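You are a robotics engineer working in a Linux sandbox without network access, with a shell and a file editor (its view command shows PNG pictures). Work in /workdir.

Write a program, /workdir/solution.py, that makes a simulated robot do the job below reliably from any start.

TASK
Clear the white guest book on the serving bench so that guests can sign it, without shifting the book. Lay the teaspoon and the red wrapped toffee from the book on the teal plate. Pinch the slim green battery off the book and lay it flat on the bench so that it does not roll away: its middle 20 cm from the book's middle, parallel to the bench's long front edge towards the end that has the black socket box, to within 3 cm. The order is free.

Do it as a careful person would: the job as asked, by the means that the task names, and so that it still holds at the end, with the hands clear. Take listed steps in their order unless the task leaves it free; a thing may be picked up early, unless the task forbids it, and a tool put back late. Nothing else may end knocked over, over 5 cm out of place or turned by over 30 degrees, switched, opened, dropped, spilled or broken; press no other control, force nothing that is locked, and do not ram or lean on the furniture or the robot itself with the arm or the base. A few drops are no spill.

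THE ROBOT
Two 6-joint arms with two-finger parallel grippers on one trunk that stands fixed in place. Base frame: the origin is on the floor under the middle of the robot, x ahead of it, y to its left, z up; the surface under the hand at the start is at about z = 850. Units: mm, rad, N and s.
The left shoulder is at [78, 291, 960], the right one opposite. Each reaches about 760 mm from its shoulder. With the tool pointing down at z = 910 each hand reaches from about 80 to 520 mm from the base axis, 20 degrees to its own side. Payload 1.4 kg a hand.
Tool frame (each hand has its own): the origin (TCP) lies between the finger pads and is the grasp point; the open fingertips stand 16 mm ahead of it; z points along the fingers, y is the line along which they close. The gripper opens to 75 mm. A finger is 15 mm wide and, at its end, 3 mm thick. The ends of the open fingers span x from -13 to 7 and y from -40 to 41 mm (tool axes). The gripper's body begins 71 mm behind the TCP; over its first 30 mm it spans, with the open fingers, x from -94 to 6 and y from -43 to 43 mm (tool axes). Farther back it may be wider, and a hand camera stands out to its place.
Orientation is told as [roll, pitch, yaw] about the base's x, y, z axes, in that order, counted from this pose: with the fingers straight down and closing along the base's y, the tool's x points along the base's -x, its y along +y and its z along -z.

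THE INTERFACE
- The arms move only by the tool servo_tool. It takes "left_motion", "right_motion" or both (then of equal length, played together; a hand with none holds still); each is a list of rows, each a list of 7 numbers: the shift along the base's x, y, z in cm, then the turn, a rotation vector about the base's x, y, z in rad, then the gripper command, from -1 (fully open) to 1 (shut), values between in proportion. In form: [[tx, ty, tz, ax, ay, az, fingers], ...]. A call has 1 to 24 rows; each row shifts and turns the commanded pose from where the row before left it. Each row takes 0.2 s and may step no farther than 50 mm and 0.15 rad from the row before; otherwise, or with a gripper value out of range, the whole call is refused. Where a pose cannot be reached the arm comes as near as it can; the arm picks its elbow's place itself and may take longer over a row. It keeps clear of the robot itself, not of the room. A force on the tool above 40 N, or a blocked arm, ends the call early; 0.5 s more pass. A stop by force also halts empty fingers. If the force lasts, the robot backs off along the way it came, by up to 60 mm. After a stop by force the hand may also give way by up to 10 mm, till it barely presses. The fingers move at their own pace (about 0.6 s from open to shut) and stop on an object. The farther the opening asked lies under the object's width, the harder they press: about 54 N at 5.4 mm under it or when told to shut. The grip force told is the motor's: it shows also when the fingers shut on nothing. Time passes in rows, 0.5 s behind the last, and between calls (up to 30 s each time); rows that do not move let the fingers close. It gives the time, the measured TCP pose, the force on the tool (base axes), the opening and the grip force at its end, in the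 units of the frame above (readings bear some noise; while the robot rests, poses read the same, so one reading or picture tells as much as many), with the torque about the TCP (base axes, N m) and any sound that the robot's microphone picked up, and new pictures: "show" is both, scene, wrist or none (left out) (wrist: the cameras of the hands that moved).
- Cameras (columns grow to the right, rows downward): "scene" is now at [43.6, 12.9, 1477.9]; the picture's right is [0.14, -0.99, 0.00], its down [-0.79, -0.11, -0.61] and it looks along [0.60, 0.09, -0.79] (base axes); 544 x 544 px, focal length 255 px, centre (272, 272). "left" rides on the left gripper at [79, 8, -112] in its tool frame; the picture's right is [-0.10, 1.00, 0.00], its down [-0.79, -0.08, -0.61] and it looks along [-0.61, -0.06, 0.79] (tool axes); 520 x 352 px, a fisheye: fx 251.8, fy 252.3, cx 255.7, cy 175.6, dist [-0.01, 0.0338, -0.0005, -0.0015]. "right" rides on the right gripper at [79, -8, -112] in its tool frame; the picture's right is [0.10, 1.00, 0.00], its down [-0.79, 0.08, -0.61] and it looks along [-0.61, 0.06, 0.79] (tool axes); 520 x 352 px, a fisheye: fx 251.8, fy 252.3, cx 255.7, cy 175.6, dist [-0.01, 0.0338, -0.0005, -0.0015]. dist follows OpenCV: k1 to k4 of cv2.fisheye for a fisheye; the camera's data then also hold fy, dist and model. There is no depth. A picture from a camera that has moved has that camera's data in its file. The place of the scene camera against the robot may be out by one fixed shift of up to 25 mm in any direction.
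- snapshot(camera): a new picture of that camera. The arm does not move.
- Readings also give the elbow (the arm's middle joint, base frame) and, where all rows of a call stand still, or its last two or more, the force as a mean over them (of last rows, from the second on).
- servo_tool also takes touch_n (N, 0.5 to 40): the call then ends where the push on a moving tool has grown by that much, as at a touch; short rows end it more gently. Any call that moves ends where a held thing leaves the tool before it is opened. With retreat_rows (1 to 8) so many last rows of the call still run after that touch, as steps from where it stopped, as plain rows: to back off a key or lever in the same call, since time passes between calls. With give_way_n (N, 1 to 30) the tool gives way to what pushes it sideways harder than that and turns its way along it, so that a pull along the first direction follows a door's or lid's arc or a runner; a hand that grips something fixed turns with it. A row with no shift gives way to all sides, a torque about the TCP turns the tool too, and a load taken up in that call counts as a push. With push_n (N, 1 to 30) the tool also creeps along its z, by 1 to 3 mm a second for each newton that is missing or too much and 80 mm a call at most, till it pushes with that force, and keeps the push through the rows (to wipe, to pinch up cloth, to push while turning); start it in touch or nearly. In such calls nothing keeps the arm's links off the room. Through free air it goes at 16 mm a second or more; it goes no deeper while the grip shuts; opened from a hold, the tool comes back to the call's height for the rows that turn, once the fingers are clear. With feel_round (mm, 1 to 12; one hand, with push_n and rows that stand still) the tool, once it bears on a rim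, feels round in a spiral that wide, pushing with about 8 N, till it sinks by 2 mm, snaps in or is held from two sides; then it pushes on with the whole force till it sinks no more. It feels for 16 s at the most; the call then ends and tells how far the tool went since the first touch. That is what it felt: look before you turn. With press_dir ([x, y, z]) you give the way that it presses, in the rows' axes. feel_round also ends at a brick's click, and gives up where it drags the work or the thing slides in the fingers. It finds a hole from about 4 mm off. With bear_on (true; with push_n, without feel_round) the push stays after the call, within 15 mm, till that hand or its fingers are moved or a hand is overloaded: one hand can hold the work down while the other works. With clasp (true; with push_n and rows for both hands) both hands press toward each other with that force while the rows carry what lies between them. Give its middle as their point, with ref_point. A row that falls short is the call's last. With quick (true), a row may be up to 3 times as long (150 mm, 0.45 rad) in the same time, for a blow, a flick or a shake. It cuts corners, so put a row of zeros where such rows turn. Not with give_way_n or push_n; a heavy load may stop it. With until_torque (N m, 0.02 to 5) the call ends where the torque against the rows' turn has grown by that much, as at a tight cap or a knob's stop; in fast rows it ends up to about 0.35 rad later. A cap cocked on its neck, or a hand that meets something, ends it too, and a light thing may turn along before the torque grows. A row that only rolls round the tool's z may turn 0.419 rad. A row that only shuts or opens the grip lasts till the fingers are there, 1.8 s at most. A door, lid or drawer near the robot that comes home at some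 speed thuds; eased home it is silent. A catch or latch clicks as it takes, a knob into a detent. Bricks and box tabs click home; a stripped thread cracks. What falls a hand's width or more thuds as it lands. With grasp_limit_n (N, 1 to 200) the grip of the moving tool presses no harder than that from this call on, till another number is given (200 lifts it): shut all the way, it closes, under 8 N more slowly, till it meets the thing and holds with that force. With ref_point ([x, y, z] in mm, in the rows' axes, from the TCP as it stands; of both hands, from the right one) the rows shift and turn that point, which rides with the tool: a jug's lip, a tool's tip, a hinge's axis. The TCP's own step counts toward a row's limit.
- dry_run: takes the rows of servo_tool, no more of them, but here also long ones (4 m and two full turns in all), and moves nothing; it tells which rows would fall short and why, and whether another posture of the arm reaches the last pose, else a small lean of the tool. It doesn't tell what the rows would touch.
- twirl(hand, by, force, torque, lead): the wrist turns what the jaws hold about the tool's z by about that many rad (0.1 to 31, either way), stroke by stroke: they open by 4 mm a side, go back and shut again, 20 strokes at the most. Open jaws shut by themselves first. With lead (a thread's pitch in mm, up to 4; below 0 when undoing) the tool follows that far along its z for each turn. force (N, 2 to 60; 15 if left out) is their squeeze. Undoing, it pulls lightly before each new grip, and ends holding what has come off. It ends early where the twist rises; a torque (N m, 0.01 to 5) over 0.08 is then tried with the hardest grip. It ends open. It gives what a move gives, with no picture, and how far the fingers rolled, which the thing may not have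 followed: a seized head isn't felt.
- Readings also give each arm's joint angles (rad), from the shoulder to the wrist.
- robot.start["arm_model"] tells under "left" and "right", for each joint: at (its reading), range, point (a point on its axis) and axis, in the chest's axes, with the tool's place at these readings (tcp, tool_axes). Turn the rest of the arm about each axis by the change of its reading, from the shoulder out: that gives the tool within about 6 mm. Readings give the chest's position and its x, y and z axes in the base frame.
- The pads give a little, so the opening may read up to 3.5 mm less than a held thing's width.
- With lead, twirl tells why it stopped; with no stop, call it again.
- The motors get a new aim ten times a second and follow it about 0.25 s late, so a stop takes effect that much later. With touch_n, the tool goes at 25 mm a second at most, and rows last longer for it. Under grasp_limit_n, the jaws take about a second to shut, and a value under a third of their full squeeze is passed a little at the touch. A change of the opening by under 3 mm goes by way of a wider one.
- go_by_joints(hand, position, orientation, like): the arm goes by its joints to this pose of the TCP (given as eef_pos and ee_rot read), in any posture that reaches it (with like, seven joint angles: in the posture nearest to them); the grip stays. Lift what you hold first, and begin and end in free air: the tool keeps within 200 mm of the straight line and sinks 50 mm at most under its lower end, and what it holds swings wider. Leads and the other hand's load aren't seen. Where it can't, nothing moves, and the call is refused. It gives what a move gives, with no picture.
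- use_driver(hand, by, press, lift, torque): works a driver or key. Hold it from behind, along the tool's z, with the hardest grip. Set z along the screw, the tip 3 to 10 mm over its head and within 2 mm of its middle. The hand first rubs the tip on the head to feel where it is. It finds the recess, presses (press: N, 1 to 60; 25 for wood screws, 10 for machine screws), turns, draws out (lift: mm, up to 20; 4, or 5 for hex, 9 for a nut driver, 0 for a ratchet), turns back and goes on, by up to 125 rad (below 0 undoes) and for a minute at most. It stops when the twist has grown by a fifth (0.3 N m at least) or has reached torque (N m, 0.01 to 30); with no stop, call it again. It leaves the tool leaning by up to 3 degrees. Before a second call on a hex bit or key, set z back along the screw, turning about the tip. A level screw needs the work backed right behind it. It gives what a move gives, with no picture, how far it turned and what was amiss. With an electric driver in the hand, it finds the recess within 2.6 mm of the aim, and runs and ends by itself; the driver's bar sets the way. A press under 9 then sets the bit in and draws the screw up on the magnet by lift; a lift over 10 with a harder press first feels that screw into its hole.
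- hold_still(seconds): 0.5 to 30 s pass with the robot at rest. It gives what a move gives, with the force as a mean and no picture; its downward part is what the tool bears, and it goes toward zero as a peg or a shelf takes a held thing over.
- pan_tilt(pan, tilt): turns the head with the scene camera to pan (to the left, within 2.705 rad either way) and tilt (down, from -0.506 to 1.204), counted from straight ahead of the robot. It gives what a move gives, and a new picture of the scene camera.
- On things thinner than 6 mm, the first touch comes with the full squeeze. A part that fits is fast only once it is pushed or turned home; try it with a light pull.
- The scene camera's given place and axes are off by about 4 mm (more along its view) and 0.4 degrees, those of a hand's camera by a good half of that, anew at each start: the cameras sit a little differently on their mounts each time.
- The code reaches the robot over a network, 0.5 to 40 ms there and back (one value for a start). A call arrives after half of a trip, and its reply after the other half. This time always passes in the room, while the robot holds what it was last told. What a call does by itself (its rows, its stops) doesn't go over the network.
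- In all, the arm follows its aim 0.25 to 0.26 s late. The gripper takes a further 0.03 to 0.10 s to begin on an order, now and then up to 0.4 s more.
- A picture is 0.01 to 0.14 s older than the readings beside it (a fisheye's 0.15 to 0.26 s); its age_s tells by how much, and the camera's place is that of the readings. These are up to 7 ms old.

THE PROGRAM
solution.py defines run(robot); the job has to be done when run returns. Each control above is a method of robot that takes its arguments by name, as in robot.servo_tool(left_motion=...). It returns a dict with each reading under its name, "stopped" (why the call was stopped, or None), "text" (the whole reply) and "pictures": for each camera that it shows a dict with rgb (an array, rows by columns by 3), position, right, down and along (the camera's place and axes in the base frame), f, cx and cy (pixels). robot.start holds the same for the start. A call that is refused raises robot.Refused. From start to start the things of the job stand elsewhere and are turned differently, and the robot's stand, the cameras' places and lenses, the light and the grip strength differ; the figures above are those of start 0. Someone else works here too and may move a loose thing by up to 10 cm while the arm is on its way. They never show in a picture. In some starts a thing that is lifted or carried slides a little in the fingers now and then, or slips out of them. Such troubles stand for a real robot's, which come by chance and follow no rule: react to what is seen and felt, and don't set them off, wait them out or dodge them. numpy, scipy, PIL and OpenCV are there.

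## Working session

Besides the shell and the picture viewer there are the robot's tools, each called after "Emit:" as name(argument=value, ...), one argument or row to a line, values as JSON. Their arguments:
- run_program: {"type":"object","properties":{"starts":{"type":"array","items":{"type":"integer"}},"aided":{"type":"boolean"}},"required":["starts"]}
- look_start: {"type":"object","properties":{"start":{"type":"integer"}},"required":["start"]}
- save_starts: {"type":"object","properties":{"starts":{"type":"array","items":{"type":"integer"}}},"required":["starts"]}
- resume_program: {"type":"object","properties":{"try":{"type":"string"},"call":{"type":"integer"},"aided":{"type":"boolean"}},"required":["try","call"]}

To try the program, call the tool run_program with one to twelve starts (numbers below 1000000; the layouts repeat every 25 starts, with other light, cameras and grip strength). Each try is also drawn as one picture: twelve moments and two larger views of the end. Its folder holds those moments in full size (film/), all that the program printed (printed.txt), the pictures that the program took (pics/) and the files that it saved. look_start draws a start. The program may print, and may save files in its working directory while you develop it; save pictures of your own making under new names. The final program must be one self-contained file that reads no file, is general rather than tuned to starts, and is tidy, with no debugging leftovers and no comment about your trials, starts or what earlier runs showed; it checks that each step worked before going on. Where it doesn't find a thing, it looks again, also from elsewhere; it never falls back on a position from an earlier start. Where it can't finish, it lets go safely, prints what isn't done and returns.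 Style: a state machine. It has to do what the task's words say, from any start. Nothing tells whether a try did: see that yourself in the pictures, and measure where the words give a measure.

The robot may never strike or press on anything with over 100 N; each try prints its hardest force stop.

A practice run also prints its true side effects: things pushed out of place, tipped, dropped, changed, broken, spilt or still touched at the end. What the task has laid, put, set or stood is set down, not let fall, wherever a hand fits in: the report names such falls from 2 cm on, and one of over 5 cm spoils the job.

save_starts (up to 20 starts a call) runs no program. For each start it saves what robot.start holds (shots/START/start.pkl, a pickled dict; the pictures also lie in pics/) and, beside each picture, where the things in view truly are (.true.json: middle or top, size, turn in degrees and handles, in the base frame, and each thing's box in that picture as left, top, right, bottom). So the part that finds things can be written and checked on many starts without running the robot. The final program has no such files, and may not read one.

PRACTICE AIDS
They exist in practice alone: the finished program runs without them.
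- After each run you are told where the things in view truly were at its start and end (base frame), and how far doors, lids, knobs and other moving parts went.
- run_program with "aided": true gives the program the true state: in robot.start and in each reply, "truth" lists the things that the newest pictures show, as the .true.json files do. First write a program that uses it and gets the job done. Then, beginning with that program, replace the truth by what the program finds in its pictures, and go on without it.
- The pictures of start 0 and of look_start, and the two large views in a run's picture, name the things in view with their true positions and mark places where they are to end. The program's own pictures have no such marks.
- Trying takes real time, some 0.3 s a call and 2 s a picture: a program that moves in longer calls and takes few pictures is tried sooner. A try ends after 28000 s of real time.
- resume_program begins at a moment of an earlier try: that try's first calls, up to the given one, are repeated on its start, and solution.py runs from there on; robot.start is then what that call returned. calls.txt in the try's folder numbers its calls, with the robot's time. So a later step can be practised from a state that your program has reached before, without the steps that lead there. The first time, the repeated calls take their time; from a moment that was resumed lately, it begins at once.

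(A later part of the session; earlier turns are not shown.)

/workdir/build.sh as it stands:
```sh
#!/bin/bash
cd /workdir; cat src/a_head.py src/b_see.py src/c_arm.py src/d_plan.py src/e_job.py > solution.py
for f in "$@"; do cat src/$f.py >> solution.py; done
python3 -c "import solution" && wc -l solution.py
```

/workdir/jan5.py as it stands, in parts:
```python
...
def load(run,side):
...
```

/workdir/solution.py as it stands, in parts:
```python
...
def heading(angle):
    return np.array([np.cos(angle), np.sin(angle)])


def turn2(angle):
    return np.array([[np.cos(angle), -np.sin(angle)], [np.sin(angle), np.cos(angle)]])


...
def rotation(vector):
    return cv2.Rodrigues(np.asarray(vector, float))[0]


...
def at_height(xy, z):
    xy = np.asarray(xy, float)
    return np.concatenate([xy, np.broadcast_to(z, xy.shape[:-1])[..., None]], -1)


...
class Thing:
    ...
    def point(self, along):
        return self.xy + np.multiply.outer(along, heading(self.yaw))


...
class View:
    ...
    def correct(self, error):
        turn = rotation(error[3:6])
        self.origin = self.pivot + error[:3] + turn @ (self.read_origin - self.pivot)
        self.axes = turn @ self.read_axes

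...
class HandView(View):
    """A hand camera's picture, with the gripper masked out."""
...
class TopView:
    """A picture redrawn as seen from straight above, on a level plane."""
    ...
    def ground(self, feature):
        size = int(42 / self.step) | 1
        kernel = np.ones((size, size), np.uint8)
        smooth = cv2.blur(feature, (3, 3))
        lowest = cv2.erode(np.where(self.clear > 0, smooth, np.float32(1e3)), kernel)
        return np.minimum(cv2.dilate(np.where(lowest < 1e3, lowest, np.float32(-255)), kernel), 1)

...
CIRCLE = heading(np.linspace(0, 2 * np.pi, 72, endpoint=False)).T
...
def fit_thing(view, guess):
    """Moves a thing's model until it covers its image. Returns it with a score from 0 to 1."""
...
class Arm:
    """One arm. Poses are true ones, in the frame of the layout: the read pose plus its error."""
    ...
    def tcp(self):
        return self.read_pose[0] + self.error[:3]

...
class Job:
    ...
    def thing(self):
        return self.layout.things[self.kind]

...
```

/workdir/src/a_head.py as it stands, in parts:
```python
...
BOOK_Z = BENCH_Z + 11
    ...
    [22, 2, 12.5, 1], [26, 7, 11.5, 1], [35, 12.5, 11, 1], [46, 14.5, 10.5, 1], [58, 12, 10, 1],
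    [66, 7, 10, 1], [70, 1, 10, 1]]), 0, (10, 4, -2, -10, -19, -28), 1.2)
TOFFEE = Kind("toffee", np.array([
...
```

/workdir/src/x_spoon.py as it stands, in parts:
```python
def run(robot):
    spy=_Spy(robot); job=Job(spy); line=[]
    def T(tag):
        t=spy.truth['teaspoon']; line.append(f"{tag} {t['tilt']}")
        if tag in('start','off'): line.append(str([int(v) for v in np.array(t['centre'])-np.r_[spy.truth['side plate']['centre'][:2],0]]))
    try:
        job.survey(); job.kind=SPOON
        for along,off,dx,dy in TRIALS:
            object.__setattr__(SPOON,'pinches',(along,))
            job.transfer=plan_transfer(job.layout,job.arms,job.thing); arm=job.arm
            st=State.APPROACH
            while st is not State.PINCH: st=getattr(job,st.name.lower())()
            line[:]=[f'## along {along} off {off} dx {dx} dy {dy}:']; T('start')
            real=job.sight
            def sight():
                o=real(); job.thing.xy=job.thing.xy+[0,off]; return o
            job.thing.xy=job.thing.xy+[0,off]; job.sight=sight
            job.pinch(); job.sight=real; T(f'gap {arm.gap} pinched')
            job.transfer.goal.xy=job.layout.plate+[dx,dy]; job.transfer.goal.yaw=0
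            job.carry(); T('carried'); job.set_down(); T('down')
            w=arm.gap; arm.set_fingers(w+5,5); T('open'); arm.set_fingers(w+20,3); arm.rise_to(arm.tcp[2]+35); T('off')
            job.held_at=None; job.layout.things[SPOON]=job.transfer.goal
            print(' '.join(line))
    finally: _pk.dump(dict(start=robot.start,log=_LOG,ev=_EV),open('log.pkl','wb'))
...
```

```bash
cd /workdir; cat > t_roll.py <<'E'
import sys,pickle,numpy as np,cv2
import solution as S
def cases(run):
    d=pickle.load(open(f'runs/{run}/log.pkl','rb'))
    class R: start=d['start']
    T={}; done=0
    for e in d['ev']:
        for _,_,r in d['log'][done:e['n']]: T.update({t['name']:t for t in r.get('truth',[])})
        done=e['n']; rep=d['log'][e['n']-1][2]; side=list(rep['pictures'])[0]
        if side!='left': continue
        a=S.Arm(R,side); a.reply=rep; tcp,tool=a.read_pose; st=e['state']; Q=S.rotation(st[3:6])
        v=S.HandView(rep['pictures'][side],tcp,tool,a.gap,(Q@tool).T@(e['origin']-tcp-st[:3]),(Q@tool).T@e['axes']); v.correct(st)
        t=T['teaspoon']
        if t['centre'][2]>872: continue
        z=861 if t['centre'][2]>866 else 856
        sh=st[6:8]-T['guest book']['centre'][:2] if z==861 else st[9:]-T['side plate']['centre'][:2]
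        if abs(tcp[1]-t['centre'][1])<25: yield e['n'],v,S.Thing(S.SPOON,np.array(t['centre'][:2])+sh,np.radians(t['yaw']),z),t['tilt'],tcp[2]-z
C=list(cases('013_start0'))+list(cases('011_start0'))[::2]
depth=np.array([0,0,0,0,0,0,4,8.5,10.5,8.5,4.5,0.])
def mk(k):
    def body(thing):
        along,wide,middle,high=thing.kind.stations.T
        c=S.CIRCLE[::6]; hh=np.where(c[:,1]<0,np.maximum(high,k*depth)[:,None],high[:,None])
        ring=np.stack([c[:,0]*wide[:,None],middle[:,None]+c[:,1]*hh],-1)
        across,height=np.moveaxis(ring@S.turn2(thing.roll),-1,0)
        return S.at_height(thing.point(along)[:,None]+np.multiply.outer(across,S.heading(thing.yaw+np.pi/2)),thing.z+height)
    return body
old=S.TopView.likeness
def new(self,kind):
    if kind is not S.SPOON: return old(self,kind)
    red,green,blue=np.moveaxis(self.rgb,-1,0)
    greyness=(red-green)/(red+green+10); on=self.ground(greyness)
    return np.where(on<-0.2,np.clip((on-greyness)/(0.85*on-1e-3),0,1),old(self,kind))
res=[]
for lk in (old,new):
    S.TopView.likeness=lk
    for k in (0,1):
        S.body_sections=mk(k); res.append([S.fit_thing(v,g) for n,v,g,t,h in C])
for i,(n,v,g,t,h) in enumerate(C):
    print(f'{n:3d} z{g.z} h{h:3.0f} true {t:2d} |',' | '.join(f"{r[i][0].xy[0]-g.xy[0]:5.1f} {np.degrees(r[i][0].roll):5.1f} {r[i][1]:.2f}" for r in res))
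E
python3 t_roll.py | awk 'NR%2==1'
```

```text
  8 z861 h 60 true  0 |  -1.0   4.3 0.68 |  -0.8   2.9 0.68 |  -1.0   4.3 0.68 |  -0.8   2.9 0.68
 15 z861 h 19 true  0 |  -0.5   2.9 0.56 |   0.0   2.9 0.55 |  -0.5   2.9 0.56 |   0.0   2.9 0.55
 19 z861 h 19 true  0 |  -0.5   2.9 0.55 |  -0.5   5.7 0.54 |  -0.5   2.9 0.55 |  -0.5   5.7 0.54
 23 z861 h 18 true  0 |  -0.2   5.7 0.55 |  -0.2   7.2 0.54 |  -0.2   5.7 0.55 |  -0.2   7.2 0.54
 27 z861 h 18 true  0 |   0.0   5.7 0.56 |  -0.5   5.7 0.55 |   0.0   5.7 0.56 |  -0.5   5.7 0.55
 31 z861 h 18 true  0 |  -0.5   5.7 0.56 |  -0.5   5.7 0.55 |  -0.5   5.7 0.56 |  -0.5   5.7 0.55
 35 z861 h 18 true  0 |  -0.5   5.7 0.55 |  -0.8   7.2 0.54 |  -0.5   5.7 0.55 |  -0.8   7.2 0.54
 55 z856 h 43 true 11 |  -2.3  11.5 0.65 |  -2.1  14.3 0.65 |  -2.5   7.2 0.76 |  -1.5   7.2 0.75
 64 z856 h 21 true 11 |  -3.1  14.3 0.62 |  -2.6  14.3 0.62 |  -3.1  11.5 0.74 |  -0.8  11.5 0.72
 68 z856 h 21 true 11 |  -2.6  14.3 0.62 |  -2.8  12.9 0.62 |  -3.1  11.5 0.74 |  -0.6  12.9 0.72
 72 z856 h 19 true 11 |  -2.3  11.5 0.62 |  -2.1  14.3 0.61 |  -3.0   5.7 0.71 |  -1.5   2.9 0.69
 91 z856 h 43 true  5 |  -1.2  -1.4 0.67 |  -1.2  -1.4 0.67 |  -2.8  -5.7 0.77 |  -0.8  -8.6 0.76
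117 z856 h 60 true  1 |  -0.5   2.9 0.64 |   0.0   1.4 0.64 |  -2.0  -2.9 0.78 |  -0.8  -7.2 0.78
125 z856 h 20 true  1 |  -0.5   0.0 0.63 |   0.0   0.0 0.63 |  -0.8  -2.9 0.78 |   0.2  -5.7 0.77
152 z856 h 44 true  0 |  -2.8   2.9 0.67 |  -2.8   5.7 0.67 |  -3.2  -2.9 0.78 |  -2.2  -5.7 0.77
178 z856 h 62 true  0 |  -2.5   5.7 0.67 |  -2.5   5.7 0.67 |  -3.3  -2.9 0.75 |  -1.0  -8.6 0.75
185 z856 h 21 true  0 |  -2.8   4.3 0.64 |  -2.5   5.7 0.65 |  -3.8  -2.9 0.75 |  -1.0  -5.7 0.75
189 z856 h 19 true  0 |  -2.3   4.3 0.65 |  -2.3   5.7 0.64 |  -3.8  -1.4 0.75 |  -1.8  -5.7 0.74
193 z856 h 19 true  0 |  -2.8   4.3 0.64 |  -2.8   5.7 0.63 |  -2.8  -4.3 0.77 |  -1.0  -5.7 0.76
197 z856 h 19 true  0 |  -2.3   0.0 0.63 |  -2.8   2.9 0.63 |  -2.0  -5.7 0.76 |  -1.3  -5.7 0.75
201 z856 h 19 true  0 |  -2.3   0.0 0.63 |  -2.5   5.7 0.63 |  -2.0  -5.7 0.76 |  -0.8  -7.2 0.75
205 z856 h 19 true  0 |  -2.3   0.0 0.63 |  -2.5   5.7 0.63 |  -1.8  -5.7 0.76 |  -1.3  -5.7 0.75
  8 z861 h 61 true  0 |   0.2   0.0 0.63 |   0.5   1.4 0.63 |   0.2   0.0 0.63 |   0.5   1.4 0.63
 32 z861 h 40 true  0 |   0.0   0.0 0.59 |   0.5   0.0 0.59 |   0.0   0.0 0.59 |   0.5   0.0 0.59
 59 z861 h 20 true  0 |  -0.2   0.0 0.54 |  -0.0   1.4 0.54 |  -0.2   0.0 0.54 |  -0.0   1.4 0.54
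 67 z861 h 16 true  0 |   0.2   1.4 0.53 |  -0.3   1.4 0.53 |   0.2   1.4 0.53 |  -0.3   1.4 0.53
 88 z861 h 37 true  0 |   0.7   1.4 0.57 |   0.7   1.4 0.57 |   0.7   1.4 0.57 |   0.7   1.4 0.57
101 z861 h 19 true  0 |  -0.5   0.0 0.54 |  -0.7   0.0 0.54 |  -0.5   0.0 0.53 |  -0.7   0.0 0.53
144 z861 h 54 true  5 |   0.0  -2.9 0.62 |   0.5  -2.9 0.62 |   0.0  -2.9 0.62 |   0.5  -2.9 0.62
157 z861 h 17 true  5 |   0.3   0.0 0.50 |  -0.5   2.9 0.47 |   0.3   0.0 0.50 |  -0.5   2.9 0.47
165 z861 h 16 true  5 |   0.5   0.0 0.50 |   0.3   1.4 0.46 |   0.5   0.0 0.50 |   0.3   1.4 0.46
189 z861 h 57 true  5 |   0.0   0.0 0.61 |  -0.5   0.0 0.61 |   0.0   0.0 0.61 |  -0.5   0.0 0.61
216 z861 h 40 true  5 |  -0.2  -2.9 0.60 |   0.0  -2.9 0.61 |  -0.2  -2.9 0.60 |   0.0  -2.9 0.61
228 z861 h 18 true  5 |  -0.5   5.7 0.49 |  -0.5   5.7 0.49 |  -0.5   5.7 0.49 |  -0.5   5.7 0.49
```

```bash
cd /workdir; cat t_plan.py; sed -i 's/(10, 4, -2, -10, -19, -28), 1.2)/(44, 10, 4, -2, -10, -19, -28), 1.2)/' src/a_head.py; ./build.sh; python3 t_plan.py | cut -c1-220
python3 - <<'E'
s=open('src/x_spoon.py').read()
s=s.replace("job.transfer.goal.xy=job.layout.plate+[dx,dy]; job.transfer.goal.yaw=0","job.transfer.goal.xy=job.layout.plate+[dx,dy]; job.transfer.goal.yaw=0\n            if dy<-100: job.transfer.goal.z=BOOK_Z")
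s=s[:s.index("TRIALS=")]+"TRIALS=[(44,1.5,0,-166),(44,-1.5,0,-166),(44,3,0,-166),(44,-3,0,-166),(38,2,0,-166),(52,-2,0,-166),(44,0,6,0)]\n"
open('src/x_spoon.py','w').write(s)
E
./build.sh z_debug x_spoon
```

```text
import json,pickle,time
from solution import *
class R: pass
for i in range(25):
    r=R(); r.start=pickle.load(open(f'shots/{i}/start.pkl','rb'))
    T={t['name']:t for c in ('scene','left','right') for t in json.load(open(f'shots/{i}/pics/000_{c}.true.json'))['things']}
    xy=lambda n: np.array(T[n]['centre'][:2])
    L=Layout(xy('guest book'),0,xy('side plate')); L.edge_yaw=0; L.edge_offset=T['serving bench left end']['top'][0]-140
    for k,n in((SPOON,'teaspoon'),(TOFFEE,'wrapped toffee'),(BATTERY,'aa battery')): L.things[k]=Thing(k,xy(n),0,861.)
    arms=[Arm(r,s) for s in('left','right')]; out=[]
    for k in KINDS:
        t0=time.time(); t=plan_transfer(L,arms,L.things[k])
        if not t: out.append('NONE'); continue
        out.append(f"{t.arm.side[0]} a{t.grip.along} y{np.degrees(wrap(t.grip.yaw)):.0f} t{np.degrees(t.grip.tilt):.0f}/{np.degrees(t.goal_tilt):.0f} g{(t.goal.xy-(L.battery_goal() if k is BATTERY else L.plate)).round()} {np.degrees(t.goal.yaw):.0f} c{t.cost:.0f} {time.time()-t0:.1f}s"); L.things[k]=t.goal
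    print(i,' | '.join(out))
1128 solution.py
0 r a0 y0 t29/29 g[0. 0.] 0 c5 2.0s | l a44 y0 t25/25 g[0. 0.] 0 c3 0.1s | l a0 y0 t25/25 g[  0. -46.] 0 c3 0.2s
1 r a0 y0 t25/25 g[0. 0.] 0 c2 0.9s | l a44 y0 t44/44 g[0. 0.] 0 c12 0.6s | l a0 y0 t44/37 g[  0. -46.] 0 c12 1.9s
2 r a0 y0 t25/25 g[0. 0.] 0 c3 1.7s | l a44 y0 t33/33 g[0. 0.] 0 c7 0.2s | l a0 y0 t29/29 g[  0. -46.] 0 c6 0.5s
3 r a0 y0 t29/29 g[0. 0.] 0 c5 2.3s | l a44 y0 t25/25 g[0. 0.] 0 c3 0.2s | l a0 y0 t25/25 g[  0. -46.] 0 c3 0.2s
4 r a0 y0 t25/25 g[0. 0.] 0 c2 0.9s | l a44 y0 t41/41 g[0. 0.] 0 c11 0.5s | l a0 y0 t41/37 g[  0. -46.] 0 c11 2.0s
5 r a0 y0 t29/29 g[0. 0.] 0 c4 0.8s | l a44 y0 t47/47 g[0. 0.] 0 c13 0.3s | l a0 y0 t44/37 g[  0. -46.] 0 c12 1.0s
6 r a0 y0 t41/41 g[0. 0.] 0 c10 2.5s | l a44 y0 t33/33 g[0. 0.] 0 c6 0.2s | l a0 y0 t29/29 g[  0. -46.] 0 c5 0.3s
7 r a0 y0 t25/25 g[0. 0.] 0 c3 2.0s | l a44 y0 t33/33 g[0. 0.] 0 c7 0.3s | l a0 y0 t29/29 g[  0. -46.] 0 c6 0.4s
8 r a0 y0 t25/25 g[0. 0.] 0 c3 2.4s | l a44 y0 t25/25 g[0. 0.] 0 c4 0.2s | l a0 y0 t25/25 g[  0. -46.] 0 c4 0.5s
9 r a0 y0 t25/25 g[0. 0.] 0 c2 1.0s | l a44 y0 t41/41 g[0. 0.] 0 c11 0.5s | l a0 y0 t41/37 g[  0. -46.] 0 c11 1.3s
10 r a0 y0 t25/25 g[0. 0.] 0 c3 3.3s | l a44 y0 t25/25 g[0. 0.] 0 c3 0.2s | l a0 y0 t25/25 g[  0. -46.] 0 c4 0.3s
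11 r a0 y0 t25/25 g[0. 0.] 0 c3 2.2s | l a44 y0 t29/29 g[0. 0.] 0 c5 0.2s | l a0 y0 t29/29 g[  0. -46.] 0 c5 0.3s
12 r a0 y0 t25/25 g[0. 0.] 0 c3 2.5s | l a44 y0 t25/25 g[0. 0.] 0 c3 0.1s | l a0 y0 t25/25 g[  0. -46.] 0 c4 0.3s
13 r a0 y0 t33/33 g[0. 0.] 0 c6 2.2s | l a44 y0 t33/33 g[0. 0.] 0 c6 0.2s | l a0 y0 t29/29 g[  0. -46.] 0 c5 0.2s
14 r a0 y0 t25/25 g[0. 0.] 0 c3 1.9s | l a44 y0 t29/29 g[0. 0.] 0 c5 0.2s | l a0 y0 t29/29 g[  0. -46.] 0 c6 0.5s
15 r a0 y0 t33/33 g[0. 0.] 0 c7 2.7s | l a44 y0 t25/25 g[0. 0.] 0 c3 0.1s | l a0 y0 t25/25 g[  0. -46.] 0 c3 0.2s
16 r a0 y0 t25/25 g[0. 0.] 0 c3 2.4s | l a44 y0 t25/25 g[0. 0.] 0 c3 0.1s | l a0 y0 t25/25 g[  0. -46.] 0 c3 0.3s
17 r a0 y0 t25/25 g[0. 0.] 0 c3 1.3s | l a44 y0 t37/37 g[0. 0.] 0 c8 0.2s | l a0 y0 t37/37 g[  0. -46.] 0 c9 0.6s
18 r a0 y0 t25/25 g[0. 0.] 0 c3 3.1s | l a44 y0 t25/25 g[0. 0.] 0 c3 0.1s | l a0 y0 t25/25 g[  0. -46.] 0 c4 0.4s
19 r a0 y0 t25/25 g[0. 0.] 0 c3 2.6s | l a44 y0 t25/25 g[0. 0.] 0 c3 0.1s | l a0 y0 t25/25 g[  0. -46.] 0 c3 0.1s
20 r a0 y0 t29/29 g[0. 0.] 0 c4 0.8s | l a44 y0 t47/47 g[0. 0.] 0 c13 0.4s | l a0 y0 t47/37 g[  0. -46.] 0 c14 1.5s
21 r a0 y0 t33/33 g[0. 0.] 0 c6 1.9s | l a44 y0 t33/33 g[0. 0.] 0 c6 0.2s | l a0 y0 t33/33 g[  0. -46.] 0 c7 0.2s
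22 r a0 y0 t25/25 g[0. 0.] 0 c2 0.8s | l a44 y0 t44/44 g[0. 0.] 0 c12 0.5s | l a0 y0 t44/37 g[  0. -46.] 0 c13 1.9s
23 r a0 y0 t25/25 g[0. 0.] 0 c3 2.2s | l a44 y0 t25/25 g[0. 0.] 0 c5 0.4s | l a0 y0 t25/25 g[  0. -46.] 0 c5 0.4s
24 r a0 y0 t25/25 g[0. 0.] 0 c3 2.7s | l a44 y0 t25/25 g[0. 0.] 0 c4 0.1s | l a0 y0 t25/25 g[  0. -46.] 0 c4 0.4s
1218 solution.py
```

Emit:
run_program(
  starts=[0],
  aided=true,
)

```text
start 0: the program crashed; ended at 307 s after 281 calls; force stops 0; side effects: teaspoon is still touched; teaspoon doesn't lie flat; picture: runs/014_start0/film.png
truly, at the start (base frame, mm): teaspoon middle [518.0, 143.0, 868.0], turned 0.0 degrees; side plate middle [518.0, 309.0, 860.0], turned 172.0 degrees; wrapped toffee middle [518.0, 88.0, 867.0], turned 0.0 degrees; aa battery middle [518.0, 13.0, 868.0], turned 0.0 degrees; serving bench left end top [510.0, 50.0, 850.0], turned 0.0 degrees; tea bag middle [675.0, -390.0, 853.0]; guest book middle [518.0, 73.0, 855.0], turned 0.0 degrees; tea bag middle [665.0, -465.0, 853.0]; top serving bench drawer middle [657.0, -250.0, 660.0], slid to 0.0 (shut 0.0, open 638.0); mug middle [730.0, -540.0, 897.0], turned -110.0 degrees; milk jug middle [830.0, -380.0, 900.0], turned -100.0 degrees
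truly, at the end (base frame, mm): teaspoon middle [527.0, 144.0, 869.0], turned -14.0 degrees; side plate middle [518.0, 309.0, 860.0], turned 172.0 degrees; wrapped toffee middle [518.0, 88.0, 867.0], turned 0.0 degrees; aa battery middle [519.0, 15.0, 868.0], turned 0.0 degrees; serving bench left end top [510.0, 50.0, 850.0], turned 0.0 degrees; guest book middle [518.0, 74.0, 855.0], turned 0.0 degrees; kitchen scale tare button middle [674.0, 340.0, 869.0], slid to -0.0 (shut 0.0, open 2.0); white lantern door middle [802.0, 220.0, 942.0], turned to 0.0 degrees (shut 0.0, open 120.0); battery candle middle [850.0, 220.0, 897.0], turned 0.0 degrees; white lantern middle [850.0, 220.0, 977.0], turned -90.0 degrees; kitchen scale middle [760.0, 395.0, 859.0], turned -90.0 degrees; washing-up bowl middle [875.0, 55.0, 880.0], turned 0.0 degrees; white lantern carry ring middle [850.0, 220.0, 1112.0], turned to 0.0 degrees (shut 0.0, open 95.0); wine glass middle [890.0, -90.0, 952.0], turned 0.0 degrees; tea bag middle [665.0, -465.0, 853.0]; tea bag middle [675.0, -390.0, 853.0]
truly, parts that move: top serving bench drawer slides from 0 (shut) to 638 (open) mm: 0 at the start, 0 to 0 on the way, 0 at the end; kitchen scale tare button slides from 0 (shut) to 2 (open) mm: -0 at the start, -0 to -0 on the way, -0 at the end; white lantern door turns from 0 (shut) to 120 (open) degrees: 0 at the start, 0 to 0 on the way, 0 at the end; white lantern carry ring turns from 0 (shut) to 95 (open) degrees: 0 at the start, 0 to 0 on the way, 0 at the end
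 tea [522.3, 142.3] 0.6 z861 s0.48 (true [524.0, 141.0, 868.0] 1 tilt 18) | tof [518.5, 88.6] -1.3 z861 s0.81 (true [518.0, 88.0, 867.0] 0 tilt 0) mount [[-2.4, 1.5, 1.0]] 64
        shift [-0.6, -0.4, -6.0] [560.7, 135.9, 897.3]
        shift [0.3, -0.3, -6.0] [559.9, 135.4, 889.8]
        shift [0.8, -0.0, -5.1] [561.9, 135.1, 890.0]
        shift [-0.5, 0.2, -5.3] [561.1, 135.2, 884.2]
        shift [0.0, 0.1, -1.5] [561.3, 135.4, 884.1]
        shift [-0.1, -0.0, -1.4] [562.6, 135.6, 883.7]
        shift [-1.0, -0.1, -1.2] [561.2, 135.4, 880.4]
        shift [-0.0, -0.0, 1.0] [561.2, 135.4, 880.3]
        shift [-0.0, -0.0, 1.1] [561.1, 135.4, 880.3]
        shift [0.0, -0.0, 1.1] [561.0, 135.0, 880.3]
        shift [0.1, 0.3, 1.1] [560.9, 135.6, 880.8]
      creep True err [-0.2, 0.2, -1.1]
    align [-0.6, -7.4, 2.2] [1.7, -0.7, -0.9] plate [2.1, 235.7] 42 33
    sight bat [519.2, 15.0] -1.2 z861 s0.83 (true [519.0, 15.0, 868.0] 0 tilt 10) | tea [522.0, 142.4] 0.3 z861 s0.46 (true [524.0, 141.0, 868.0] 1 tilt 18) | tof [519.0, 88.5] -0.8 z861 s0.85 (true [518.0, 88.0, 867.0] 0 tilt 0) mount [[-2.5, 1.5, 1.2]] 65
[304.6 #280] PINCH
   !! 307.2 ["left joints allow a turn about the tool's z of: [2.443, -1.745]", 'stopped in row 1 (left hand): the held thing left the tool; the commanded pose is now the measured one']
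Traceback (most recent call last):
  File "solution.py", line 1210, in run
    job.pinch(); job.sight=real; T(f'gap {arm.gap} pinched')
    ~~~~~~~~~^^
  File "solution.py", line 1164, in g
    print(f'[{self.robot.t:.1f} #{self.robot.n}] {name}'); return f(self)
                                                                  ~^^^^^^
  File "solution.py", line 1058, in pinch
    arm.set_fingers(0, 6, grasp_limit_n=self.GRIP_FORCE)
    ~~~~~~~~~~~~~~~^^^^^^^^^^^^^^^^^^^^^^^^^^^^^^^^^^^^^
  File "solution.py", line 1150, in g
    out=f(self,*a,**k); after(self,out,*a,**k); return out
  File "solution.py", line 703, in set_fingers
    self.play(np.zeros((rows, 6)), **options)
    ~~~~~~~~~^^^^^^^^^^^^^^^^^^^^^^^^^^^^^^^^
  File "solution.py", line 633, in play
    raise Interrupted(self.reply["stopped"])
<run_path>.Interrupted: stopped in row 1 (left hand): the held thing left the tool; the commanded pose is now the measured one
```

```bash
cd /workdir; f=$(ls -d runs/*|tail -1)/printed.txt; grep "^##\|touch\|!!" $f | cut -c1-190
```

```text
      touch True z-expected -1.3 [9.4, 7.1, 3.6, 0.4, 0.4, -0.8, -1.2, -1.4, -1.3]
## along 44 off 1.5 dx 0 dy -166: start 0 [5, -196, 868] gap 27.2 pinched 5 carried 4 down 4 open 5 off 5 [1, -167, 868]
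      touch True z-expected -0.8 [9.0, 4.7, 4.4, 1.5, 0.2, -0.2, -1.0, -0.8, -0.8]
## along 44 off -1.5 dx 0 dy -166: start 5 [1, -167, 868] gap 26.9 pinched 19 carried 19 down 19 open 18 off 18 [4, -165, 868]
      touch True z-expected -0.7 [5.3, 5.2, 5.4, 3.5, 2.6, -0.5, -0.5, -0.8, -0.7]
## along 44 off 3 dx 0 dy -166: start 18 [4, -165, 868] gap 27.7 pinched 1 carried 1 down 1 open 5 off 5 [9, -170, 868]
      touch True z-expected -0.9 [9.4, 9.0, 4.9, 3.4, 2.7, -0.1, -0.2, -0.9, -0.9]
## along 44 off -3 dx 0 dy -166: start 5 [9, -170, 868] gap 27.1 pinched 19 carried 19 down 18 open 18 off 18 [0, -163, 868]
      touch True z-expected 0.3 [16.6, 10.4, 7.2, 4.4, 2.5, 0.5, 0.5, 0.1, 0.3]
## along 38 off 2 dx 0 dy -166: start 18 [0, -163, 868] gap 26.4 pinched 9 carried 9 down 9 open 13 off 13 [12, -160, 868]
      touch True z-expected -1.3 [6.4, 3.7, 3.6, 1.0, 0.7, -0.0, -1.1, -0.9, -1.3]
## along 52 off -2 dx 0 dy -166: start 13 [12, -160, 868] gap 27.4 pinched 13 carried 13 down 12 open 18 off 18 [6, -168, 868]
   !! 307.2 ["left joints allow a turn about the tool's z of: [2.443, -1.745]", 'stopped in row 1 (left hand): the held thing left the tool; the commanded pose is now the measured one']
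```

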